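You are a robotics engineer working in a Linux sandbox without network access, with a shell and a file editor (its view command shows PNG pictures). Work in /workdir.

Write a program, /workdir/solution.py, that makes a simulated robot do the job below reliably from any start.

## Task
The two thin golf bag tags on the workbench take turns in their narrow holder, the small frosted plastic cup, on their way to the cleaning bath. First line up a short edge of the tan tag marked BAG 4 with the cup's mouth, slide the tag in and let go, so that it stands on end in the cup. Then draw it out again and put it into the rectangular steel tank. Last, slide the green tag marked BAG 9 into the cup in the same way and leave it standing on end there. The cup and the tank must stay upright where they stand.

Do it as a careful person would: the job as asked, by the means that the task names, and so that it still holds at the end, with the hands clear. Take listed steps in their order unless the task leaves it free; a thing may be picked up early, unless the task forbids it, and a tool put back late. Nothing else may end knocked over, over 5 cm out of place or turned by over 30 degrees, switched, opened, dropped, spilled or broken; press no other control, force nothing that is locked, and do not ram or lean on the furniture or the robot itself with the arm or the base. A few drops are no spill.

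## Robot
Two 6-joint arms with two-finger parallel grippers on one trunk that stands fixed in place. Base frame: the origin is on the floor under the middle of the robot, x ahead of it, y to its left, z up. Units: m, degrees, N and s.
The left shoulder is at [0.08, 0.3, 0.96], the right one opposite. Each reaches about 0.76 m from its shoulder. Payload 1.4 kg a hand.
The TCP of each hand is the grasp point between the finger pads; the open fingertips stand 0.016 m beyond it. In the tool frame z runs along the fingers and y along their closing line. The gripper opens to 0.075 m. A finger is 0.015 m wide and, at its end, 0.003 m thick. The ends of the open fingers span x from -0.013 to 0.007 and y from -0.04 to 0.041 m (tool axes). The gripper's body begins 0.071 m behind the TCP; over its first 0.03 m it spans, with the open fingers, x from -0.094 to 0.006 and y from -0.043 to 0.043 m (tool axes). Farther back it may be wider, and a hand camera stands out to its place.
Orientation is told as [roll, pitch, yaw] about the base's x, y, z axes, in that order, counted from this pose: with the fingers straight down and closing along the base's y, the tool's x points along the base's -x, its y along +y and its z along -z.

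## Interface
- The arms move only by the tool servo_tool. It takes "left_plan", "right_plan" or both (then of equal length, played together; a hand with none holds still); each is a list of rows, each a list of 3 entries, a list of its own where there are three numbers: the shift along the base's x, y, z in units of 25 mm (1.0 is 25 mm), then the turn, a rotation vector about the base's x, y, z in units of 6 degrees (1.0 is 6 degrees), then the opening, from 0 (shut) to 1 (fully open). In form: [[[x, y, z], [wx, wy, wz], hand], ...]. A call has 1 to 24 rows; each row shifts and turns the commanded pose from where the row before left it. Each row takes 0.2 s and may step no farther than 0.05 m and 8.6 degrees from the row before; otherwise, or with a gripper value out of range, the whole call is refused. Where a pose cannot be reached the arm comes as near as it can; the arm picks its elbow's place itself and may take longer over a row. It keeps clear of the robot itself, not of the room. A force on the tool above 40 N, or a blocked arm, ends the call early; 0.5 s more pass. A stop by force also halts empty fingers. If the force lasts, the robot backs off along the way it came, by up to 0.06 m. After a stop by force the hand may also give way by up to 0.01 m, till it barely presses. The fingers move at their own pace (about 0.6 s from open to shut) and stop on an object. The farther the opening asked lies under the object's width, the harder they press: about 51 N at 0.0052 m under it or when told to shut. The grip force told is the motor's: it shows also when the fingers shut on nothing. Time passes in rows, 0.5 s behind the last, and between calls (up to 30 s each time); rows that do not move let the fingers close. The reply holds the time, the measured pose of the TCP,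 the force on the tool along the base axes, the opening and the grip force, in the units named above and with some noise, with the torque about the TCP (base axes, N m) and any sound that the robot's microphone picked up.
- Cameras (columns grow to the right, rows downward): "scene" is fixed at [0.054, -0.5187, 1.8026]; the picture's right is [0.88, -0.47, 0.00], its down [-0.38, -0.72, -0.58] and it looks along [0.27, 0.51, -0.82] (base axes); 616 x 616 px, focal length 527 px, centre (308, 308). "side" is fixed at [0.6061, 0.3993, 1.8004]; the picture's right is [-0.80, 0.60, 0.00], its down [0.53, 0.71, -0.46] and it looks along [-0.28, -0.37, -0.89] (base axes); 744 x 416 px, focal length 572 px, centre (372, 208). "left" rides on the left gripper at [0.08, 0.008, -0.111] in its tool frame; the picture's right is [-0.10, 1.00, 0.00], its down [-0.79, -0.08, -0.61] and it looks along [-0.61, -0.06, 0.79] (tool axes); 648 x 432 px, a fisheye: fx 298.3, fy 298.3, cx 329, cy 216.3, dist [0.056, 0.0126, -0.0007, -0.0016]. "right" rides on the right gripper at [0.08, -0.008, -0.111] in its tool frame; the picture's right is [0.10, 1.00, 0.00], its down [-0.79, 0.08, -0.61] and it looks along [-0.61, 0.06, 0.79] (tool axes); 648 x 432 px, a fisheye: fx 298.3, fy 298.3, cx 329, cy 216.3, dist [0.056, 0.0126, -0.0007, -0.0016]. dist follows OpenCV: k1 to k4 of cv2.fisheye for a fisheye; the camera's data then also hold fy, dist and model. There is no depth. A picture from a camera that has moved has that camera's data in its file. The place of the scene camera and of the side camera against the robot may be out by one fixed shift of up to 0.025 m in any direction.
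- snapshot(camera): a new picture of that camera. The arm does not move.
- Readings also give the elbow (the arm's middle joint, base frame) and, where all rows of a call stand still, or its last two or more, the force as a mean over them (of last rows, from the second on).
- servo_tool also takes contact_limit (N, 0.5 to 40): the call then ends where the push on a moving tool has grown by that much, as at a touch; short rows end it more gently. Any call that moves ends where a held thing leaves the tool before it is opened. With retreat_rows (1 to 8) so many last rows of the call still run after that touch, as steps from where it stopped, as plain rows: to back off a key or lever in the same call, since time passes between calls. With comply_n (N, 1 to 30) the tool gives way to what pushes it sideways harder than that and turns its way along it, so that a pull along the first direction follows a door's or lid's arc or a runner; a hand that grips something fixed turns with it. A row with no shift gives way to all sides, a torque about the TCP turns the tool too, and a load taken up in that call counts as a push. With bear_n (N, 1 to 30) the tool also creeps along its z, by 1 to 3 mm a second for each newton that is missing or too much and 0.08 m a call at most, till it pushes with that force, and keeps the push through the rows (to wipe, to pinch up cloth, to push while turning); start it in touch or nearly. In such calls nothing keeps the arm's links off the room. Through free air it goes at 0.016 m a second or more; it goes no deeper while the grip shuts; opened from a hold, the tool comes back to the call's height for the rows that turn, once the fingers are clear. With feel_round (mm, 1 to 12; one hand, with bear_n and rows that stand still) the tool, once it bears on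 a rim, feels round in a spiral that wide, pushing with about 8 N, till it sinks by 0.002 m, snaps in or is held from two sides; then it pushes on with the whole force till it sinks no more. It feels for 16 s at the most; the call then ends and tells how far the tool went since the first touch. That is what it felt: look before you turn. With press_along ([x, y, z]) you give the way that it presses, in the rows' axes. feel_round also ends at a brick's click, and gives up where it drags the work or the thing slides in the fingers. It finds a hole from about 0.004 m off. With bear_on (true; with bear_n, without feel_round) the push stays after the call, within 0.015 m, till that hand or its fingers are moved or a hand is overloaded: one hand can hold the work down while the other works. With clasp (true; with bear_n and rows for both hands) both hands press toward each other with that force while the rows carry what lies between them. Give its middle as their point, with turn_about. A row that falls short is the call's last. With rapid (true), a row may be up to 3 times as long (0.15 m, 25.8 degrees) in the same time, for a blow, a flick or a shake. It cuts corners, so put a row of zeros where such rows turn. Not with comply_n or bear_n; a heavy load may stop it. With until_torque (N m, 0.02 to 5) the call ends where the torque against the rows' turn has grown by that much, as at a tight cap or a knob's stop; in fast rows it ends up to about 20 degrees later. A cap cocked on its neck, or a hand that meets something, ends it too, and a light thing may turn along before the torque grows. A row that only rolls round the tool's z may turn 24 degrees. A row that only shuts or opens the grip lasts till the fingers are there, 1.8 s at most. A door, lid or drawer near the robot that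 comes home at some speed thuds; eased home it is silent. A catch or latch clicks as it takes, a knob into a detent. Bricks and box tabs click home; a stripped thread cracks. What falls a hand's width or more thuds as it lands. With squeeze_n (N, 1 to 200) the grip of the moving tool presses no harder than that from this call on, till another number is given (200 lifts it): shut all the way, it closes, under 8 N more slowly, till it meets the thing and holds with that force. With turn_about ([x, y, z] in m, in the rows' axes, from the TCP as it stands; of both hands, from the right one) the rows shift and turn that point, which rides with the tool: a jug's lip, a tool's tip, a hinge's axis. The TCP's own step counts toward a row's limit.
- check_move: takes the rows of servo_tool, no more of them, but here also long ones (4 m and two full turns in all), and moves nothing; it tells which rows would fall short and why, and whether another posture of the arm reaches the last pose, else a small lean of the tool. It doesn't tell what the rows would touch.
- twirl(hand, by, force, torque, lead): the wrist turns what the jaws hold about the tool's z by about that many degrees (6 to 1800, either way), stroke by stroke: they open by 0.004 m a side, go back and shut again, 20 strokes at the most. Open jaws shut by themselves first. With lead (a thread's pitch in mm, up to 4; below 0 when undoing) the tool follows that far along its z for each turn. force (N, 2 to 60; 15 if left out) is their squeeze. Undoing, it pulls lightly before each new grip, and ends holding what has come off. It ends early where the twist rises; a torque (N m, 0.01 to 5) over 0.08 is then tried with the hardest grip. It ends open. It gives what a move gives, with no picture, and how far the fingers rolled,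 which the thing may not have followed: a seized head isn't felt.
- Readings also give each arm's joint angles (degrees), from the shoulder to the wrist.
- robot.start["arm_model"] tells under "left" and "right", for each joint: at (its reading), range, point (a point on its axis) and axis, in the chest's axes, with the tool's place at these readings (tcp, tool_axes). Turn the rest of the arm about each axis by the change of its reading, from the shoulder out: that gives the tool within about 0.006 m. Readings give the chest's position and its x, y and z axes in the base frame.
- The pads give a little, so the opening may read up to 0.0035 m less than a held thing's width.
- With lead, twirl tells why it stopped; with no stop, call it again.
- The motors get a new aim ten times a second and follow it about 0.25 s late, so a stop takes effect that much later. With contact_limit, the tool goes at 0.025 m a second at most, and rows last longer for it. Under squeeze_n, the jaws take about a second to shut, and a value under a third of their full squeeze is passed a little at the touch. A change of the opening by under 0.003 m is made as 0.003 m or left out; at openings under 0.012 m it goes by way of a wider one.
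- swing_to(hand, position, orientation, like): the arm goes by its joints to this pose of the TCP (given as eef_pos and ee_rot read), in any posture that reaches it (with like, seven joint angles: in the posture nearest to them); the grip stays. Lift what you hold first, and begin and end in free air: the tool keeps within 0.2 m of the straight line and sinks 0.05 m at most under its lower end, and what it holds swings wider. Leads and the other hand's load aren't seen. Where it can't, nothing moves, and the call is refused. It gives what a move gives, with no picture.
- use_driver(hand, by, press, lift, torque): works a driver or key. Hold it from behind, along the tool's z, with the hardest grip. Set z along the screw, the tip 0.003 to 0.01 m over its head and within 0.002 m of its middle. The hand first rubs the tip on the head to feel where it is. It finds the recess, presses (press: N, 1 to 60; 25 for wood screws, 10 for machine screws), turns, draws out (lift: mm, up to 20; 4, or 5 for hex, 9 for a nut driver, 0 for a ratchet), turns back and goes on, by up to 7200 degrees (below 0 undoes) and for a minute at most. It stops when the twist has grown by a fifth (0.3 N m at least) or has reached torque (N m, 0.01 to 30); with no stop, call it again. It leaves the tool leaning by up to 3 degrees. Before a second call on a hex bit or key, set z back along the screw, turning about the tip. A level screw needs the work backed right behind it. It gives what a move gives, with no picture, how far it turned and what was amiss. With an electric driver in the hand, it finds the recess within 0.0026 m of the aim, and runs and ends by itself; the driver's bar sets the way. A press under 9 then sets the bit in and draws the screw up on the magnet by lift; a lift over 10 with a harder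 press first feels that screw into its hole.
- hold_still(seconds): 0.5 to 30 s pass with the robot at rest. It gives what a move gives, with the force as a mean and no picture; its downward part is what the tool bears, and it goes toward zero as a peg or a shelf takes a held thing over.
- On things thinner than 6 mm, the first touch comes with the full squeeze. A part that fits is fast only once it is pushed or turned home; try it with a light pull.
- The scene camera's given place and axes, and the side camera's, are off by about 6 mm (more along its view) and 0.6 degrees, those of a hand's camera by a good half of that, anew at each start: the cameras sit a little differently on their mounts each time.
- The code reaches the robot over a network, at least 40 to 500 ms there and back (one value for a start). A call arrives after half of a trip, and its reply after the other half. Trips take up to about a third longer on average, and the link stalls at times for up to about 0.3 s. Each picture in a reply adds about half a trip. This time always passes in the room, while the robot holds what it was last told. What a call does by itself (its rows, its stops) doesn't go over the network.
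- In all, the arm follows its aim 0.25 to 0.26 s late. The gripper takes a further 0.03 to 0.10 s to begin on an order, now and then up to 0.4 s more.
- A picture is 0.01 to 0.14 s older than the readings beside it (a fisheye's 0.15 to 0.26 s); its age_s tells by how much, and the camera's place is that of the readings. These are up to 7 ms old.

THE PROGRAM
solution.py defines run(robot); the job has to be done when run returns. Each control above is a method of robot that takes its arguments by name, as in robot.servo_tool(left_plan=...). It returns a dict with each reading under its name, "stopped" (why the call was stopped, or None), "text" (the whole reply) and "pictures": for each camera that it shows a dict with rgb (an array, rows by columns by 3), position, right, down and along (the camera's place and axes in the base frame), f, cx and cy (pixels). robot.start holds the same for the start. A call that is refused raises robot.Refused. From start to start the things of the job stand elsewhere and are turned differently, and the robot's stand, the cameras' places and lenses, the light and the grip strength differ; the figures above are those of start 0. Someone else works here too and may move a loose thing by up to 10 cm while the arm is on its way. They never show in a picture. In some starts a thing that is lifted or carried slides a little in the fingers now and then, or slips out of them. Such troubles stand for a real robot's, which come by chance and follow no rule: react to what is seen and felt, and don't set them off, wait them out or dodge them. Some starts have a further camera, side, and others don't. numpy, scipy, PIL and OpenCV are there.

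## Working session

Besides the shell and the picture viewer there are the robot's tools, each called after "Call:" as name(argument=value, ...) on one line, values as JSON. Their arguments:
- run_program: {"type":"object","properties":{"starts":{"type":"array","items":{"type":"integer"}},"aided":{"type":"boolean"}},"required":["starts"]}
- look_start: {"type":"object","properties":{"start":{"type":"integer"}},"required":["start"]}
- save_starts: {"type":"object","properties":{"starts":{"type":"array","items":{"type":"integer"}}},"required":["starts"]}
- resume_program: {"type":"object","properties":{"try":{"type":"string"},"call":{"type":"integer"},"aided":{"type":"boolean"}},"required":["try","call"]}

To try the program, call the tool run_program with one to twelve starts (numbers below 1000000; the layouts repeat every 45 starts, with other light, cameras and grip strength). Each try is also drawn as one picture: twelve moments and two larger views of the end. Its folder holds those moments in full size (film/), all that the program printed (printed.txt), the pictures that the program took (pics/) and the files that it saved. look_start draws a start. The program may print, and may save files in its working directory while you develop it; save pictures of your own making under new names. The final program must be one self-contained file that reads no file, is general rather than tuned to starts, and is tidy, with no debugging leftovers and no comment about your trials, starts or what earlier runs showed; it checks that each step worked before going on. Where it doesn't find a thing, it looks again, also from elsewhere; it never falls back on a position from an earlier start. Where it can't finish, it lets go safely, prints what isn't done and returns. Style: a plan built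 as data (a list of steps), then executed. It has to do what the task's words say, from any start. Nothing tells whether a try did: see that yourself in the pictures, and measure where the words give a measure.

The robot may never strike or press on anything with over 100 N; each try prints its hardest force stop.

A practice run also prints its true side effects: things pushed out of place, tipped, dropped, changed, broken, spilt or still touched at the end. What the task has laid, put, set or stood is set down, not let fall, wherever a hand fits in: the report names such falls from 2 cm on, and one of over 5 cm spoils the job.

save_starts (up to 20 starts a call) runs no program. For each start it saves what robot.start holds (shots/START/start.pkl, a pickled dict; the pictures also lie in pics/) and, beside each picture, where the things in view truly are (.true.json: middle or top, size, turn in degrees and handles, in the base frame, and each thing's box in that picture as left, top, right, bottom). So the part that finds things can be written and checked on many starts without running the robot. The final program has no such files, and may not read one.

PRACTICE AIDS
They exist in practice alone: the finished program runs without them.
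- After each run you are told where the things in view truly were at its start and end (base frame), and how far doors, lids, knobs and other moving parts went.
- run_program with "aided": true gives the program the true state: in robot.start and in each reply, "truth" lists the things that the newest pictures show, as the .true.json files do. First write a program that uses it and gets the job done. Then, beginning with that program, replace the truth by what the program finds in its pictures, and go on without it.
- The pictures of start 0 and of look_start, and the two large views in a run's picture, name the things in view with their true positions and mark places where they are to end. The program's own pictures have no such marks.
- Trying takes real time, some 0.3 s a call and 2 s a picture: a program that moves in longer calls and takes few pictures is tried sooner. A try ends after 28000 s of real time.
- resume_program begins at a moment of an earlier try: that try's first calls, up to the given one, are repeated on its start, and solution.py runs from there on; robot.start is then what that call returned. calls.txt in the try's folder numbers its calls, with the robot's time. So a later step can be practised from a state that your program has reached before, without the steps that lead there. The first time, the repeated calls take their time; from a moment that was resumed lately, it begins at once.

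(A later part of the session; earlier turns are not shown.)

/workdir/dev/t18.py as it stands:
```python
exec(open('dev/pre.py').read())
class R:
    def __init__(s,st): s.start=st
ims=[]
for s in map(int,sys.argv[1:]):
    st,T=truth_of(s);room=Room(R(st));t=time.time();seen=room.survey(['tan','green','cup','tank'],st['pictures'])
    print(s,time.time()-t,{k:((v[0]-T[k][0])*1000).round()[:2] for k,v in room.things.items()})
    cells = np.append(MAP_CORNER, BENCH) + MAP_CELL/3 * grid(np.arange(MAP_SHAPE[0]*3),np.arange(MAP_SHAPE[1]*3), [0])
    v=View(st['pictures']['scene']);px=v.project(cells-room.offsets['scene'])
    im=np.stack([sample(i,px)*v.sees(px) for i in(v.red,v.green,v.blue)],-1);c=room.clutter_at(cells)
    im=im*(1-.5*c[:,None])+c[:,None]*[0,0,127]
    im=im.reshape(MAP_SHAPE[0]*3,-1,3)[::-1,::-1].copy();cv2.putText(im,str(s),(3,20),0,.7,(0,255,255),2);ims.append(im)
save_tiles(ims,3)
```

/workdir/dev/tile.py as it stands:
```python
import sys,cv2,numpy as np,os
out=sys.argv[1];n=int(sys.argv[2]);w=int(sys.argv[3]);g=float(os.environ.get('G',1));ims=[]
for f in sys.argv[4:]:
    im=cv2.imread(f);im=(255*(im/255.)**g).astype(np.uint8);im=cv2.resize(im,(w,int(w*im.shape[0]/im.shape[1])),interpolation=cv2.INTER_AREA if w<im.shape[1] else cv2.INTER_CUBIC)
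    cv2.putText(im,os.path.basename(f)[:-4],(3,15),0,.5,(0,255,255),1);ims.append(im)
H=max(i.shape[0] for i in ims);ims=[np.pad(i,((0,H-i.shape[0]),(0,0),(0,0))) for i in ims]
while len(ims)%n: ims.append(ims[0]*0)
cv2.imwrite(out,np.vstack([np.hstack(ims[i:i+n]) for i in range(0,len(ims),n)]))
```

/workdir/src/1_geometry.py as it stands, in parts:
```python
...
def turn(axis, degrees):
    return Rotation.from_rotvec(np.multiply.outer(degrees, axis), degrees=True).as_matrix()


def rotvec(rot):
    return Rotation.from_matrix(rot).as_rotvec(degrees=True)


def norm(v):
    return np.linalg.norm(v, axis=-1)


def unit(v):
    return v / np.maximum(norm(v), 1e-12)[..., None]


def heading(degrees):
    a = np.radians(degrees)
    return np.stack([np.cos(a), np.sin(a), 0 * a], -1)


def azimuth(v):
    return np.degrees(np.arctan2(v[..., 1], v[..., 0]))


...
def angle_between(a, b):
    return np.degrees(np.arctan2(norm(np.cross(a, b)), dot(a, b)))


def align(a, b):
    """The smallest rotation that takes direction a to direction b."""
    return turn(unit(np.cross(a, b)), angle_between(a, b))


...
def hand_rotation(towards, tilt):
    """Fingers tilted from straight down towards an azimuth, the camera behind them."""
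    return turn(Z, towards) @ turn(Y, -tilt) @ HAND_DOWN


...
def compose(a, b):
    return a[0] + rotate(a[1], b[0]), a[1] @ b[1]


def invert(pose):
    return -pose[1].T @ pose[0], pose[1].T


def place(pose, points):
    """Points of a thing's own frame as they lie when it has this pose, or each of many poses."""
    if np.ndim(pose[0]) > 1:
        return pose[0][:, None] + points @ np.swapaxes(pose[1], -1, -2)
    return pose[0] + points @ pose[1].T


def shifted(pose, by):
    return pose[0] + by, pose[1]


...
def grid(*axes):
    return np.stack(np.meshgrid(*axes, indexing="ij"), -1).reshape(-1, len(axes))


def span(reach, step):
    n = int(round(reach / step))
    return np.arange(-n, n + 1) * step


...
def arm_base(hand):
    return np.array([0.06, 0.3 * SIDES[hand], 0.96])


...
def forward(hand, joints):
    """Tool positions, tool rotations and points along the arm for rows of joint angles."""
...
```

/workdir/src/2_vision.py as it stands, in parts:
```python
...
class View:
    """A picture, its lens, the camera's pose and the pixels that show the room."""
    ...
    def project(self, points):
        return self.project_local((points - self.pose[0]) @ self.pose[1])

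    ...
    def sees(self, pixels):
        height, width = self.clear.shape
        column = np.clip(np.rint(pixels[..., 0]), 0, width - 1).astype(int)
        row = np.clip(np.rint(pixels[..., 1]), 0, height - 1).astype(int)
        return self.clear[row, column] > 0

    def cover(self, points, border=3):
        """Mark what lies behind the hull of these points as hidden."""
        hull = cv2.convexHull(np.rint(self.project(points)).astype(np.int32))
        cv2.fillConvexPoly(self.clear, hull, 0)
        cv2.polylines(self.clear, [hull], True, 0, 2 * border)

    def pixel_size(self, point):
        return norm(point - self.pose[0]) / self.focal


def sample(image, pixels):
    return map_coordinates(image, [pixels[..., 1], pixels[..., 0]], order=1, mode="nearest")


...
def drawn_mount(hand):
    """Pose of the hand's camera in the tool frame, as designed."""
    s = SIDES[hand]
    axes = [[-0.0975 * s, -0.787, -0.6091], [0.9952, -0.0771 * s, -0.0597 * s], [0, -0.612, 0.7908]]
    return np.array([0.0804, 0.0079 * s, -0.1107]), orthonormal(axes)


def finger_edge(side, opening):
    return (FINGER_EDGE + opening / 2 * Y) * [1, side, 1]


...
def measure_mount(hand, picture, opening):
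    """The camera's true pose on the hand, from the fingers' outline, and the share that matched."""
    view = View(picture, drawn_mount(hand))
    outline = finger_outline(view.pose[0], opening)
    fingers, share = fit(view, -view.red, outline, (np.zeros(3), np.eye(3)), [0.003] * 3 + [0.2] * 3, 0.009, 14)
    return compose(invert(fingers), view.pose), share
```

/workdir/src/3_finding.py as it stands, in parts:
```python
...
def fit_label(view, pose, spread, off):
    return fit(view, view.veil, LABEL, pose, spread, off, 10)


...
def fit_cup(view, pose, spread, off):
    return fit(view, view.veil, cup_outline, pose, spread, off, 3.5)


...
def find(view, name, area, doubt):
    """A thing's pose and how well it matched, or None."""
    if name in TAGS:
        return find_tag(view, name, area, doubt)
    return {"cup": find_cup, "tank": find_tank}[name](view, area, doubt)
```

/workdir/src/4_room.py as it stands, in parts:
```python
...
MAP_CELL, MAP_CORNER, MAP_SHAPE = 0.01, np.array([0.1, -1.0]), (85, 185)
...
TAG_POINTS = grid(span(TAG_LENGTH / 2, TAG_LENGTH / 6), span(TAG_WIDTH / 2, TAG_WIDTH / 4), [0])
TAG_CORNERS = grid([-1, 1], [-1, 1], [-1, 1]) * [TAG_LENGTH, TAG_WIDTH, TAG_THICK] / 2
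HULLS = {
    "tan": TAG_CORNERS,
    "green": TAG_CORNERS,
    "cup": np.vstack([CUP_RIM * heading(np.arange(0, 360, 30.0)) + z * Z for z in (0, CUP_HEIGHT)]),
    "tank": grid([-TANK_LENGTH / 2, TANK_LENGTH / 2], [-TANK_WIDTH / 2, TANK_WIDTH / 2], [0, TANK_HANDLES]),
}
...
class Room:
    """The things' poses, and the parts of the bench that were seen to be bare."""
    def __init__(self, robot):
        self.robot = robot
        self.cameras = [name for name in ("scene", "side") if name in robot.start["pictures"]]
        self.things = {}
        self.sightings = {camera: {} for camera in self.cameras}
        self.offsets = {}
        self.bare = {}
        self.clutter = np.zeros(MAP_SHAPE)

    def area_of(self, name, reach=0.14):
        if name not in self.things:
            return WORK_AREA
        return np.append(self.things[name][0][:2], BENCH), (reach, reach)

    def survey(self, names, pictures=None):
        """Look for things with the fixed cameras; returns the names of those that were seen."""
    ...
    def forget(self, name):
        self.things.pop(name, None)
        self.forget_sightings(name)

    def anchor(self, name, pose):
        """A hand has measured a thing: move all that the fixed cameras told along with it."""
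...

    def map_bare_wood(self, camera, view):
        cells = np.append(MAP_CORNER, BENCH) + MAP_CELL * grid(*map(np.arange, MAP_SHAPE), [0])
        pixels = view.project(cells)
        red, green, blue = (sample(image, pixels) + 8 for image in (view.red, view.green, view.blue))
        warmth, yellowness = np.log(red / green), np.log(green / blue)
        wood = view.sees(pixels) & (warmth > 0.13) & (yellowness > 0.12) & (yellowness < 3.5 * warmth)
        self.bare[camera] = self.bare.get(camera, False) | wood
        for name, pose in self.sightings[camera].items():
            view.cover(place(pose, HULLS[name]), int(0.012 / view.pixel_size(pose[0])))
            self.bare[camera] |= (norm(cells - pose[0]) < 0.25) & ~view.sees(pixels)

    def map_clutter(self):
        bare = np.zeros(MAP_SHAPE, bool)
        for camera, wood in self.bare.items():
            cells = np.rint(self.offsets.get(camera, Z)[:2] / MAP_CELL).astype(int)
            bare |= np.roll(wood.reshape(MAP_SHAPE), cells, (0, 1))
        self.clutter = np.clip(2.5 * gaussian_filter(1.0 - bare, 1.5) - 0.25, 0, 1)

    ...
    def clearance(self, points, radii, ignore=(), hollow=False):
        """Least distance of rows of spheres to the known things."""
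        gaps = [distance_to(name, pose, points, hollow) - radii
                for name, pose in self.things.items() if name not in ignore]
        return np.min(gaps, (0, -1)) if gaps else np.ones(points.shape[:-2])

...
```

View /workdir/dev/v.png

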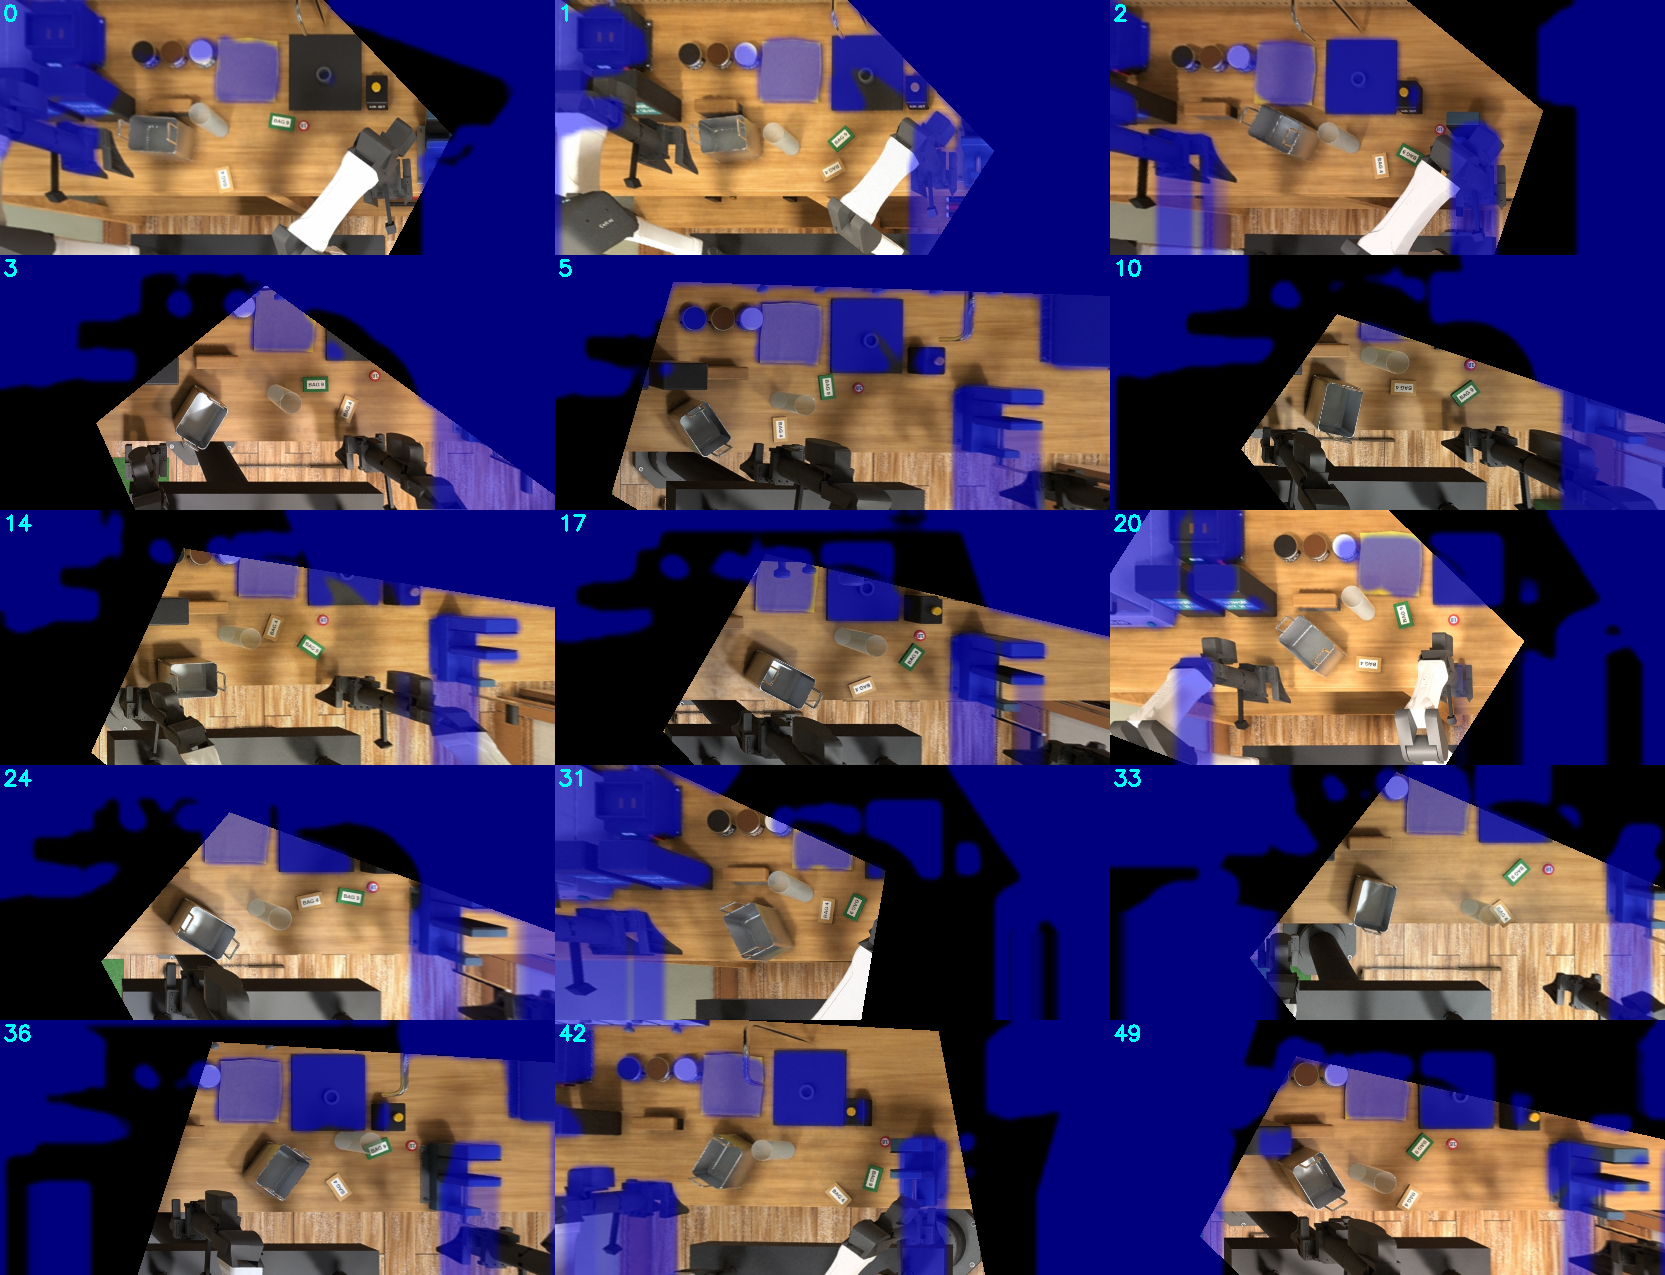

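```bash
cd /workdir; python3 - <<'E'
p='src/4_room.py';s=open(p).read()
a=s.index('    def map_bare_wood');b=s.index('    def map_clutter')
s=s[:a]+'''    def map_bare_wood(self, camera, view):
        cells = np.append(MAP_CORNER, BENCH) + MAP_CELL * grid(*map(np.arange, MAP_SHAPE), [0])
        pixels = view.project(cells)
        red, green, blue = (sample(image, pixels) + 8 for image in (view.red, view.green, view.blue))
        colour = np.stack([red, np.log(red / green), np.log(green / blue)], -1)
        in_sight = view.sees(pixels)
        warm = in_sight & (colour > [80, 0.12, 0.12]).all(1)
        red, warmth, yellowness = (colour / (np.median(colour[warm], 0) if warm.any() else np.inf)).T
        wood = (red > 0.4) & (warmth > 0.5) & (yellowness > 0.4) & (yellowness < 2 * warmth)
        for name, pose in self.sightings[camera].items():
            view.cover(place(pose, HULLS[name]), int(0.008 / view.pixel_size(pose[0])))
        self.bare[camera] = self.bare.get(camera, False) | in_sight & (wood | ~view.sees(pixels))

'''+s[b:]
open(p,'w').write(s)
E
cat > src/5_hand.py <<'E'

# ---------------------------------------------------------------- the hands

FULL_OPENING = 0.075
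ROW_SHIFT, ROW_TURN, MOST_ROWS = 0.025, 6.0, 24
FINGER_PROFILE = np.array([[-4.7, 3, 15.5, 2], [-17, 5, 1.7, 3], [-29, 7, -13, 3], [-47, 14.5, -31, 4],
                           [-70, 22, -49, 5], [-90, 22, -65, 6]])  # far x, thickness, z (mm), points
LINK_RADIUS = 0.05


class Trouble(Exception):
    """Something did not go as planned; the step is tried again from a fresh look."""


def hand_spheres(opening, held=None):
    """Centres in the tool frame and radii of spheres that stand for a hand and what it holds."""
    parts = [(grid(np.linspace(far, 6, int(count)), [-500 * opening - thick, 500 * opening + thick], [z]) / 1000, 0.0)
             for far, thick, z, count in FINGER_PROFILE]
    parts += [(grid(np.linspace(-0.094, 0.006, 6), span(0.043, 0.043 / 2), [-0.071, -0.101]), 0.0),
              ([[-0.044, 0, -0.135]], 0.04), ([[0.08, 0, -0.111]], 0.03), ([[0.04, 0, -0.125]], 0.012)]
    if held is not None:
        parts.append((place(held, TAG_POINTS), TAG_THICK / 2))
    return np.vstack([points for points, _ in parts]), np.concatenate([[r] * len(points) for points, r in parts])


def arm_spheres(hand, joints, opening, held=None, skew=np.eye(3)):
    """Spheres for the hand and the arm in the room, for rows of joint angles."""
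    positions, rotations, links = forward(hand, joints)
    points, radii = hand_spheres(opening, held)
    return (np.concatenate([place((positions, skew @ rotations), points), links], 1),
            np.append(radii, [LINK_RADIUS] * links.shape[1]))


class Hand:
    """One arm: where it is, what it holds, and how it moves and looks."""

    def __init__(self, robot, room, name):
        self.robot, self.room, self.name = robot, room, name
        self.reading = robot.start
        self.aim = self.read()
        self.opening = FULL_OPENING
        self.skew = np.eye(3)  # turns the rotation that is read into the true one
        self.mount, self.mount_match = drawn_mount(name), 0.0
        self.tag, self.grip = None, None  # the tag in the hand, and its pose in the tool frame
        self.calibrate(robot.start["pictures"][name])

    def read(self):
        rot = Rotation.from_euler("xyz", self.reading[f"{self.name}_ee_rot"], degrees=True).as_matrix()
        return np.array(self.reading[f"{self.name}_eef_pos"]), rot @ HAND_DOWN

    @property
    def pose(self):
        position, rot = self.read()
        return position, self.skew @ rot

    @property
    def width(self):
        return self.reading[f"{self.name}_gripper_width"]

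    def joints_for(self, pose):
        return joints_for(self.name, (pose[0], self.skew.T @ pose[1]))

    # looking

    def calibrate(self, picture):
        mount, match = measure_mount(self.name, picture, self.width)
        if match > self.mount_match:
            self.mount, self.mount_match = mount, match

    def look(self):
        """A view from the hand's camera, with the hand itself marked as hidden."""
        picture = self.robot.snapshot(camera=self.name)["pictures"][self.name]
        if self.mount_match < 0.9 and self.tag is None:
            self.calibrate(picture)
        view = View(picture, compose(self.pose, self.mount))
        for side in (1, -1):
            view.cover(place(self.pose, finger_edge(side, self.width)))
        view.cover(place(self.pose, grid(span(0.047, 0.005) - 0.042, span(0.065, 0.01), [-0.06, -0.085])))
        return view

    def level(self, seen):
        """Correct the hand's lean by a thing that is known to be upright; returns its true pose."""
        relative = compose(invert(self.pose), seen)
        self.skew = align(seen[1][:, 2], Z) @ self.skew
        return compose(self.pose, relative)

    # moving

    def play(self, aims, rest=1):
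        """Command a row for each of these poses (as they are read), then stand still."""
        rows = []
        for aim in aims + aims[-1:] * rest:
            rows.append([((aim[0] - self.aim[0]) / ROW_SHIFT).tolist(),
                         (rotvec(aim[1] @ self.aim[1].T) / ROW_TURN).tolist(), self.opening / FULL_OPENING])
            self.aim = aim
        for first in range(0, len(rows), MOST_ROWS):
            self.reading = self.robot.servo_tool(**{f"{self.name}_plan": rows[first:first + MOST_ROWS]})
            if self.reading["stopped"]:
                self.aim = self.read()
                raise Trouble(f"the {self.name} arm stopped: {self.reading['stopped']}")
        if norm(self.aim[0] - self.read()[0]) > 0.03:
            self.aim = self.read()
            raise Trouble(f"the {self.name} arm fell short")

    def straight_to(self, aim, pace):
        shift, spin = aim[0] - self.aim[0], rotvec(aim[1] @ self.aim[1].T)
        count = int(max(norm(shift) / pace, norm(spin) / 5)) + 1
        self.play([(self.aim[0] + shift * share, turn(unit(spin), norm(spin) * share) @ self.aim[1])
                   for share in np.arange(1, count + 1) / count])

    def move(self, pose, pace=0.012, within=0.0012, nudges=4):
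        """Go straight to a pose. The arm trails its aim, so the aim is nudged on till it is there."""
        position, rot = pose[0], self.skew.T @ pose[1]
        lag, way = self.aim[0] - self.read()[0], position - self.read()[0]
        self.straight_to((position + np.clip(lag, -0.006, 0.006) * (lag * way > 0), rot), pace)
        for _ in range(nudges):
            miss, twist = position - self.read()[0], rot @ self.read()[1].T
            if norm(miss) < within and norm(rotvec(twist)) < 600 * within:
                break
            self.straight_to((self.aim[0] + miss, twist @ self.aim[1]), pace)

    def shift(self, by, pace=0.012):
        self.straight_to(shifted(self.aim, by), pace)

    def set_opening(self, opening):
        self.opening = opening
        self.play([self.aim], rest=2)

    def travel(self, pose):
        """Go to a pose by the joints, with the arm raised on the way as far as things require."""
        start, goal = joints_for(self.name, self.aim), self.joints_for(pose)
        goal = np.clip(goal, JOINT_LOW, JOINT_HIGH)
        shoulder = np.eye(6)[1]
        routes = [np.array([start, start - first * shoulder, goal - second * shoulder, goal])
                  for first, second in itertools.product((0, 5, 10, 16, 24), repeat=2)]
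        route = min(routes, key=self.route_cost)
        self.play(self.aims_along(route))

    def route_cost(self, route):
        joints = np.vstack([np.linspace(a, b, 3 + int(abs(b - a).max() / 3)) for a, b in zip(route, route[1:])])
        points, radii = arm_spheres(self.name, joints, max(self.width, self.opening), self.grip, self.skew)
        gaps = np.minimum(self.room.clearance(points, radii), (points[..., 2] - radii).min(1) - BENCH)
        from_ends = np.minimum(*(norm(points - points[end]).max(1) for end in (0, -1)))
        wanted = np.minimum(min(gaps[0], gaps[-1]) + 0.4 * from_ends, 0.04)
        intrusion = self.room.intrusion(points, radii)
        return (abs(np.diff(route, axis=0)).max(1).sum() + 10000 * np.maximum(wanted - gaps, 0).max()
                + 1000 * intrusion.max() + 20 * intrusion.sum())

    def aims_along(self, route):
        aims = []
        for a, b in zip(route, route[1:]):
            positions, rotations, _ = forward(self.name, np.linspace(a, b, 21))
            turns = norm(rotvec(rotations[1:] @ np.swapaxes(rotations[:-1], 1, 2)))
            count = int(np.ceil(20 * max(norm(np.diff(positions, axis=0)).max() / 0.035, turns.max() / 7.5) - 1e-6))
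            if count:
                aims += zip(*forward(self.name, np.linspace(a, b, count + 1)[1:])[:2])
        return aims or [self.aim]
E
cat > dev/hook.py <<'E'


# ---------------------------------------------------------------- dev only
import pickle as _pk, time as _tm, traceback as _tb
np.set_printoptions(precision=4, suppress=True, linewidth=200)
class _Log:
    def __init__(s, robot):
        s.r, s.start, s.Refused, s.log = robot, robot.start, robot.Refused, [("start", {}, robot.start)]
    def __getattr__(s, n):
        f = getattr(s.r, n)
        def g(**k):
            r = f(**k); s.log.append((n, k, r)); return r
        return g
_run = run
def run(robot):
    global DEV
    DEV = L = _Log(robot); t = _tm.process_time()
    try: _run(L)
    except Exception: _tb.print_exc(); print(_tb.format_exc())
    finally:
        _pk.dump(L.log, open("log.pkl", "wb")); print("calls", len(L.log) - 1, "cpu", round(_tm.process_time() - t))
E
cat > dev/e3.py <<'E'

def standing_tag(at, towards):
    return at, np.stack([Z, np.cross(-heading(towards), Z), -heading(towards)], -1)

def run(robot):
    room = Room(robot); R = Hand(robot, room, "right"); L = Hand(robot, room, "left")
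    def show(t, h):
        p, r = h.read(); print(len(DEV.log)-1, t, p, 'lag', (h.aim[0]-p)*1000, rotvec(h.aim[1]@r.T), 'skew', rotvec(h.skew), h.width, h.reading[h.name+'_contact_force'])
    room.survey(["tan", "green", "cup", "tank"], robot.start["pictures"])
    L.travel((np.array([.25, .42, 1.1]), hand_rotation(20, 40)))
    c = room.things["tan"][0]
    R.travel((np.append(c[:2], 1.02), hand_rotation(azimuth(c - arm_base("right")), 10))); show('look', R)
    def see(h, name, reach, doubt):
        v = h.look(); f = find(v, name, room.area_of(name, reach), doubt); print('found', name, f and f[1])
        p = h.level(f[0]); room.anchor(name, p); print(name, p[0], azimuth(p[1][:, 0]), 'skew', rotvec(h.skew)); return p
    p = see(R, "tan", .12, (.015, 4))
    def pinch(p):
        e = azimuth(p[1][:, 0]); e = e if heading(e) @ heading(-61) > 0 else e + 180
        return (p[0] + .0395 * heading(e) + .0135 * Z, hand_rotation(e, -20)), (p[0], turn(Z, e))
    R.opening = .066
    R.travel(shifted(pinch(p)[0], .05 * Z)); show('hover', R)
    for h in (.012, .002):
        p = see(R, "tan", .03, (.01, 3)); R.move(shifted(pinch(p)[0], h * Z)); show(h, R)
    p = see(R, "tan", .02, (.01, 3))
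    R.move(pinch(p)[0], nudges=1); show('down', R); R.shift(-.002 * Z); show('press', R)
    R.set_opening(0); show('shut', R)
    R.tag, R.grip = "tan", compose(invert(R.pose), pinch(p)[1])
    def track(v, h):
        f = fit_label(v, compose(h.pose, h.grip), [.005]*3+[4]*3, .008); g = compose(invert(h.pose), f[0])
        print('grip', g[0], rotvec(g[1] @ h.grip[1].T), f[1]); h.grip = g
        v.cover(place(f[0], TAG_CORNERS))
    R.shift(.05 * Z); show('lift', R); track(R.look(), R)
    cup = room.things["cup"][0]; a = 40
    rot = hand_rotation(a + 20, 45)
    R.travel((np.append(cup[:2] - .12 * heading(a)[:2], 1.06), rot)); show('cuplook', R)
    v = R.look(); track(v, R); f = find(v, "cup", room.area_of("cup"), (.015, 4)); print('cup', f and f[1])
    cup = R.level(f[0]); room.anchor("cup", cup); print(cup[0], rotvec(R.skew))
    def at(back, up): return compose(standing_tag(cup[0] + (CUP_HEIGHT + up + TAG_LENGTH / 2) * Z - back * heading(a), a), invert(R.grip))
    R.travel(at(.04, .025))
    for back, up in ((.04, .015), (0, .006), (0, -.025), (0, -.055), (0, -.068)):
        R.move(at(back, up)); show((back, up), R)
        v = R.look(); track(v, R); f = fit_cup(v, cup, [.005]*3+[2]*3, .008); print('cup', f[1], f[0][0], angle_between(f[0][1][:, 2], Z))
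        if f[1] > .5: cup = R.level(f[0]); print(cup[0], rotvec(R.skew))
    print('tip over rim', place(R.pose, FINGER_EDGE)[:, 2].min() - cup[0][2] - CUP_HEIGHT)
    R.set_opening(.064); R.tag = R.grip = None; show('open', R); R.look()
    R.shift(.04 * Z); R.look(); room.anchor("cup", cup); room.forget("tan")
    R.travel((np.append(cup[0][:2] - .07 * heading(a)[:2], 1.05), hand_rotation(a, 30))); R.look()
    R.travel((np.array([.25, -.3, 1.1]), hand_rotation(0, 40)))
    robot.snapshot(camera="scene"); robot.snapshot(camera="side")
    L.opening = .04
    for t, back, z in ((30, .05, 1.06), (45, .05, 1.03), (45, .01, 1.0)):
        L.travel((np.append(cup[0][:2] - back * heading(a - 90)[:2], z), hand_rotation(a - 90, t))); show('L', L); L.look()
E
cat src/*.py dev/e3.py dev/hook.py > solution.py; python3 dev/t18.py 0 1 2 3 5 10 14 17 20 24 31 33 36 42 49 >/dev/null
```

```text
(no output)
```

Call:
run_program(starts=[1], aided=true)

```text
start 1: the program ran to its end; ended at 89 s after 64 calls; force stops 0; side effects: none; picture: runs/006_start1/film.png
truly, at the start (base frame, m): bag tag middle [0.371, -0.074, 0.882], turned 119.0 degrees; dosing cup top [0.449, 0.067, 0.884], turned -62.0 degrees; ultrasonic pot top [0.456, 0.245, 0.884], turned -84.0 degrees; bag tag middle [0.475, -0.103, 0.882], turned -48.0 degrees; screw of the shaft vise middle [0.29, -0.57, 0.961], turned to 0.0 degrees (shut 0.0, open 2880.0); lift-out tank of the ultrasonic bath middle [0.456, 0.245, 0.93], turned -84.0 degrees; jaw of the shaft vise middle [0.419, -0.57, 0.944], slid to 0.0 (shut 0.0, open 0.048); wooden shoe brush middle [0.57, 0.3, 0.899], turned -90.0 degrees; clear dosing cup middle [0.449, 0.067, 0.925], turned -62.0 degrees; red ball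 marker middle [0.476, -0.3, 0.882], turned 90.0 degrees; trolley battery middle [0.57, 0.505, 0.955], turned -90.0 degrees; blow button of the air compressor middle [0.615, -0.365, 0.932], slid to -0.0 (shut 0.0, open 0.003)
truly, at the end (base frame, m): bag tag middle [0.45, 0.072, 0.926], turned -146.0 degrees; dosing cup top [0.446, 0.069, 0.884], turned -64.0 degrees; ultrasonic pot top [0.456, 0.245, 0.884], turned -84.0 degrees; bag tag middle [0.475, -0.103, 0.882], turned -48.0 degrees; clear dosing cup middle [0.446, 0.069, 0.925], turned -64.0 degrees; lift-out tank of the ultrasonic bath middle [0.456, 0.245, 0.93], turned -84.0 degrees; wooden shoe brush middle [0.57, 0.3, 0.899], turned -90.0 degrees; polishing cloth middle [0.702, 0.068, 0.883], its own corners [[0.603, 0.171, 0.884], [0.597, -0.026, 0.883], [0.796, -0.032, 0.883], [0.802, 0.165, 0.884]], 100% lying open; screw of the shaft vise middle [0.29, -0.57, 0.961], turned to 0.0 degrees (shut 0.0, open 2880.0); red ball marker middle [0.476, -0.3, 0.882], turned 90.0 degrees; open tin of white shoe polish middle [0.75, 0.21, 0.89], turned -90.0 degrees; jaw of the shaft vise middle [0.419, -0.57, 0.944], slid to 0.0 (shut 0.0, open 0.048); open tin of brown shoe polish middle [0.75, 0.305, 0.89], turned -90.0 degrees; blow button of the air compressor middle [0.615, -0.365, 0.932], slid to -0.0 (shut 0.0, open 0.003)
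truly, parts that move: screw of the shaft vise turns from 0 (shut) to 2880 (open) degrees: 0 at the start, 0 to 0 on the way, 0 at the end; jaw of the shaft vise slides from 0 (shut) to 48 (open) mm: 0 at the start, 0 to 0 on the way, 0 at the end; blow button of the air compressor slides from 0 (shut) to 3 (open) mm: -0 at the start, -0 to -0 on the way, -0 at the end
 [0.3, -0.2, -2.2]
grip [0.0333 0.0004 0.0281] [-0.0482 -0.5285  0.7801] 1.0
21 cuplook [ 0.3574 -0.0111  1.0573] lag [-0.1187 -0.1901  2.7   ] [ 0.2524 -0.8611  0.2242] skew [-0.4161 -0.7812 -0.005 ] 0.0487 [3.1, 1.8, 2.6]
grip [0.0333 0.0003 0.0281] [0.2245 0.241  0.0741] 1.0
cup 0.5129578149135413
[0.455  0.0702 0.8785] [-0.3774 -1.5452 -0.008 ]
28 (0.04, 0.015) [0.4141 0.036  1.0661] lag [0.358  0.3248 3.6622] [ 0.2379 -0.3994 -0.1919] skew [-0.3774 -1.5452 -0.008 ] 0.0487 [1.4, 0.7, 0.2]
grip [0.0333 0.0004 0.0281] [-0.0429 -0.0994 -0.0241] 1.0
cup 0.6666666666666666 [0.4496 0.0691 0.8832] 1.886984066950364
[0.4491 0.0631 0.8821] [-2.2576 -1.3872  0.0179]
34 (0, 0.006) [0.4379 0.0531 1.0589] lag [ 1.4899 -0.032  -2.1905] [ 0.      0.1361 -0.2035] skew [-2.2576 -1.3872  0.0179] 0.0487 [-0.1, 0.4, -0.4]
grip [0.0333 0.0004 0.0281] [-0.2537 -0.247  -0.0962] 1.0
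cup 0.8333333333333334 [0.4501 0.0617 0.8818] 1.0249142451492084
[0.4507 0.0648 0.882 ] [-1.2518 -1.5835  0.0018]
37 (0, -0.025) [0.4399 0.0552 1.0302] lag [ 1.5326  0.6669 -4.8125] [-0.0498 -0.0124 -0.2759] skew [-1.2518 -1.5835  0.0018] 0.0487 [0.6, 0.0, 2.5]
grip [0.0333 0.0004 0.0282] [ 0.1714 -0.5738  0.1069] 0.9642857142857143
cup 0.4074074074074074 [0.4527 0.0702 0.881 ] 0.46951842740246547
43 (0, -0.055) [0.4397 0.056  0.9978] lag [1.2943 0.4987 8.0872] [ 0.761  -0.774   0.2551] skew [-1.2518 -1.5835  0.0018] 0.0487 [0.7, -0.1, -1.9]
grip [0.0333 0.0003 0.0283] [ 0.267  -0.078   0.0463] 0.4107142857142857
cup 0.6296296296296297 [0.4504 0.069  0.8818] 4.297261780101622
[0.4458 0.0616 0.8808] [-4.8932  0.6974  0.0771]
48 (0, -0.068) [0.4341 0.0521 0.9866] lag [1.5427 0.1913 8.0252] [ 0.7105 -0.6902 -0.0032] skew [-4.8932  0.6974  0.0771] 0.0487 [0.9, 0.7, -1.6]
grip [ 0.0339 -0.0002  0.0235] [1.292  0.9852 0.0596] 0.21428571428571427
cup 0.6111111111111112 [0.4456 0.0592 0.8788] 2.257953250200984
[0.4473 0.0631 0.8793] [-2.8134 -0.1812  0.0522]
tip over rim 0.006128413144183303
50 open [0.4343 0.052  0.9867] lag [1.3427 0.2913 7.9252] [ 0.7361 -0.6744  0.0922] skew [-2.8134 -0.1812  0.0522] 0.0637 [0.6, 0.7, -1.1]
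59 L [0.4122 0.1022 1.0609] lag [ 2.9216 -0.8378 -0.9   ] [ 0.0914 -0.2631 -0.2502] skew [0. 0. 0.] 0.04 [-5.4, 3.4, -5.7]
61 L [0.4154 0.1006 1.0286] lag [-0.2784  0.7622  1.4   ] [-0.4751 -0.2109  0.2592] skew [0. 0. 0.] 0.04 [4.0, -1.9, 2.6]
63 L [0.4358 0.0732 0.997 ] lag [ 5.0331 -2.4795  3.    ] [-0.3063 -0.723   0.1514] skew [0. 0. 0.] 0.04 [-4.4, 2.2, -2.1]
calls 64 cpu 15
```

```bash
cd /workdir; head -22 runs/006_start1/printed.txt; P=runs/006_start1/pics; ls $P/*.png | tr '\n' ' '; python3 dev/tile.py dev/v.png 3 648 $(ls $P/*.png | tail -15)
```

```text
2 look [ 0.378  -0.0783  1.0217] lag [ 3.2434  0.7364 -1.7   ] [-0.1285 -0.3329 -0.252 ] skew [0. 0. 0.] 0.075 [-4.1, -3.4, -3.9]
found tan 1.0
tan [ 0.3697 -0.0758  0.8846] 117.16368390513179 skew [-0.2151 -0.2651  0.    ]
4 hover [ 0.3879 -0.1115  0.9443] lag [-0.1355  0.5918  3.7684] [ 0.512  -0.5316 -0.4471] skew [-0.2151 -0.2651  0.    ] 0.0659 [3.9, 1.2, 1.0]
found tan 1.0
tan [ 0.3724 -0.0758  0.8838] 117.252399973192 skew [-1.2052 -0.5816  0.0017]
10 0.012 [ 0.3903 -0.1106  0.9075] lag [-0.3608 -0.2098  2.1572] [-0.0255 -0.4158 -0.0228] skew [-1.2052 -0.5816  0.0017] 0.0659 [3.7, 0.9, -0.8]
found tan 1.0
tan [ 0.3726 -0.0742  0.8838] 117.40104431494954 skew [-0.7847 -0.7669 -0.0024]
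13 0.002 [ 0.3914 -0.1089  0.8992] lag [ 0.1228 -0.0657 -3.9257] [-0.7846  0.2088  0.1787] skew [-0.7847 -0.7669 -0.0024] 0.0659 [-2.1, -0.5, 1.6]
found tan 1.0
tan [ 0.3719 -0.0729  0.8837] 117.62734599783442 skew [-0.4161 -0.7812 -0.005 ]
16 down [ 0.3916 -0.1086  0.8987] lag [-2.9827  1.6477 -7.1896] [-1.2037  0.5004  0.6742] skew [-0.4161 -0.7812 -0.005 ] 0.0659 [1.0, -0.7, 2.9]
17 press [ 0.3914 -0.1085  0.8986] lag [-2.7827  1.5477 -9.0896] [-1.2042  0.4994  0.5742] skew [-0.4161 -0.7812 -0.005 ] 0.0659 [1.7, -2.6, 3.9]
18 shut [ 0.3895 -0.1082  0.8981] lag [-0.8827  1.2477 -8.5896] [-0.9887  0.0847  0.4985] skew [-0.4161 -0.7812 -0.005 ] 0.0487 [1.1, -3.0, 3.3]
19 lift [ 0.3883 -0.1084  0.9337] lag [0.3173 1.4477 5.8104] [-0.1206 -0.9422  0.1084] skew [-0.4161 -0.7812 -0.005 ] 0.0487 [0.3, -0.2, -2.2]
grip [0.0333 0.0004 0.0281] [-0.0482 -0.5285  0.7801] 1.0
21 cuplook [ 0.3574 -0.0111  1.0573] lag [-0.1187 -0.1901  2.7   ] [ 0.2524 -0.8611  0.2242] skew [-0.4161 -0.7812 -0.005 ] 0.0487 [3.1, 1.8, 2.6]
grip [0.0333 0.0003 0.0281] [0.2245 0.241  0.0741] 1.0
cup 0.5129578149135413
[0.455  0.0702 0.8785] [-0.3774 -1.5452 -0.008 ]
28 (0.04, 0.015) [0.4141 0.036  1.0661] lag [0.358  0.3248 3.6622] [ 0.2379 -0.3994 -0.1919] skew [-0.3774 -1.5452 -0.008 ] 0.0487 [1.4, 0.7, 0.2]
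runs/006_start1/pics/000_left.png runs/006_start1/pics/000_right.png runs/006_start1/pics/000_scene.png runs/006_start1/pics/000_side.png runs/006_start1/pics/004_right.png runs/006_start1/pics/007_right.png runs/006_start1/pics/014_right.png runs/006_start1/pics/017_right.png runs/006_start1/pics/024_right.png runs/006_start1/pics/027_right.png runs/006_start1/pics/035_right.png runs/006_start1/pics/042_right.png runs/006_start1/pics/046_right.png runs/006_start1/pics/053_right.png runs/006_start1/pics/059_right.png runs/006_start1/pics/061_right.png runs/006_start1/pics/063_right.png runs/006_start1/pics/066_right.png runs/006_start1/pics/068_scene.png runs/006_start1/pics/069_side.png runs/006_start1/pics/071_left.png runs/006_start1/pics/074_left.png runs/006_start1/pics/076_left.png 
```

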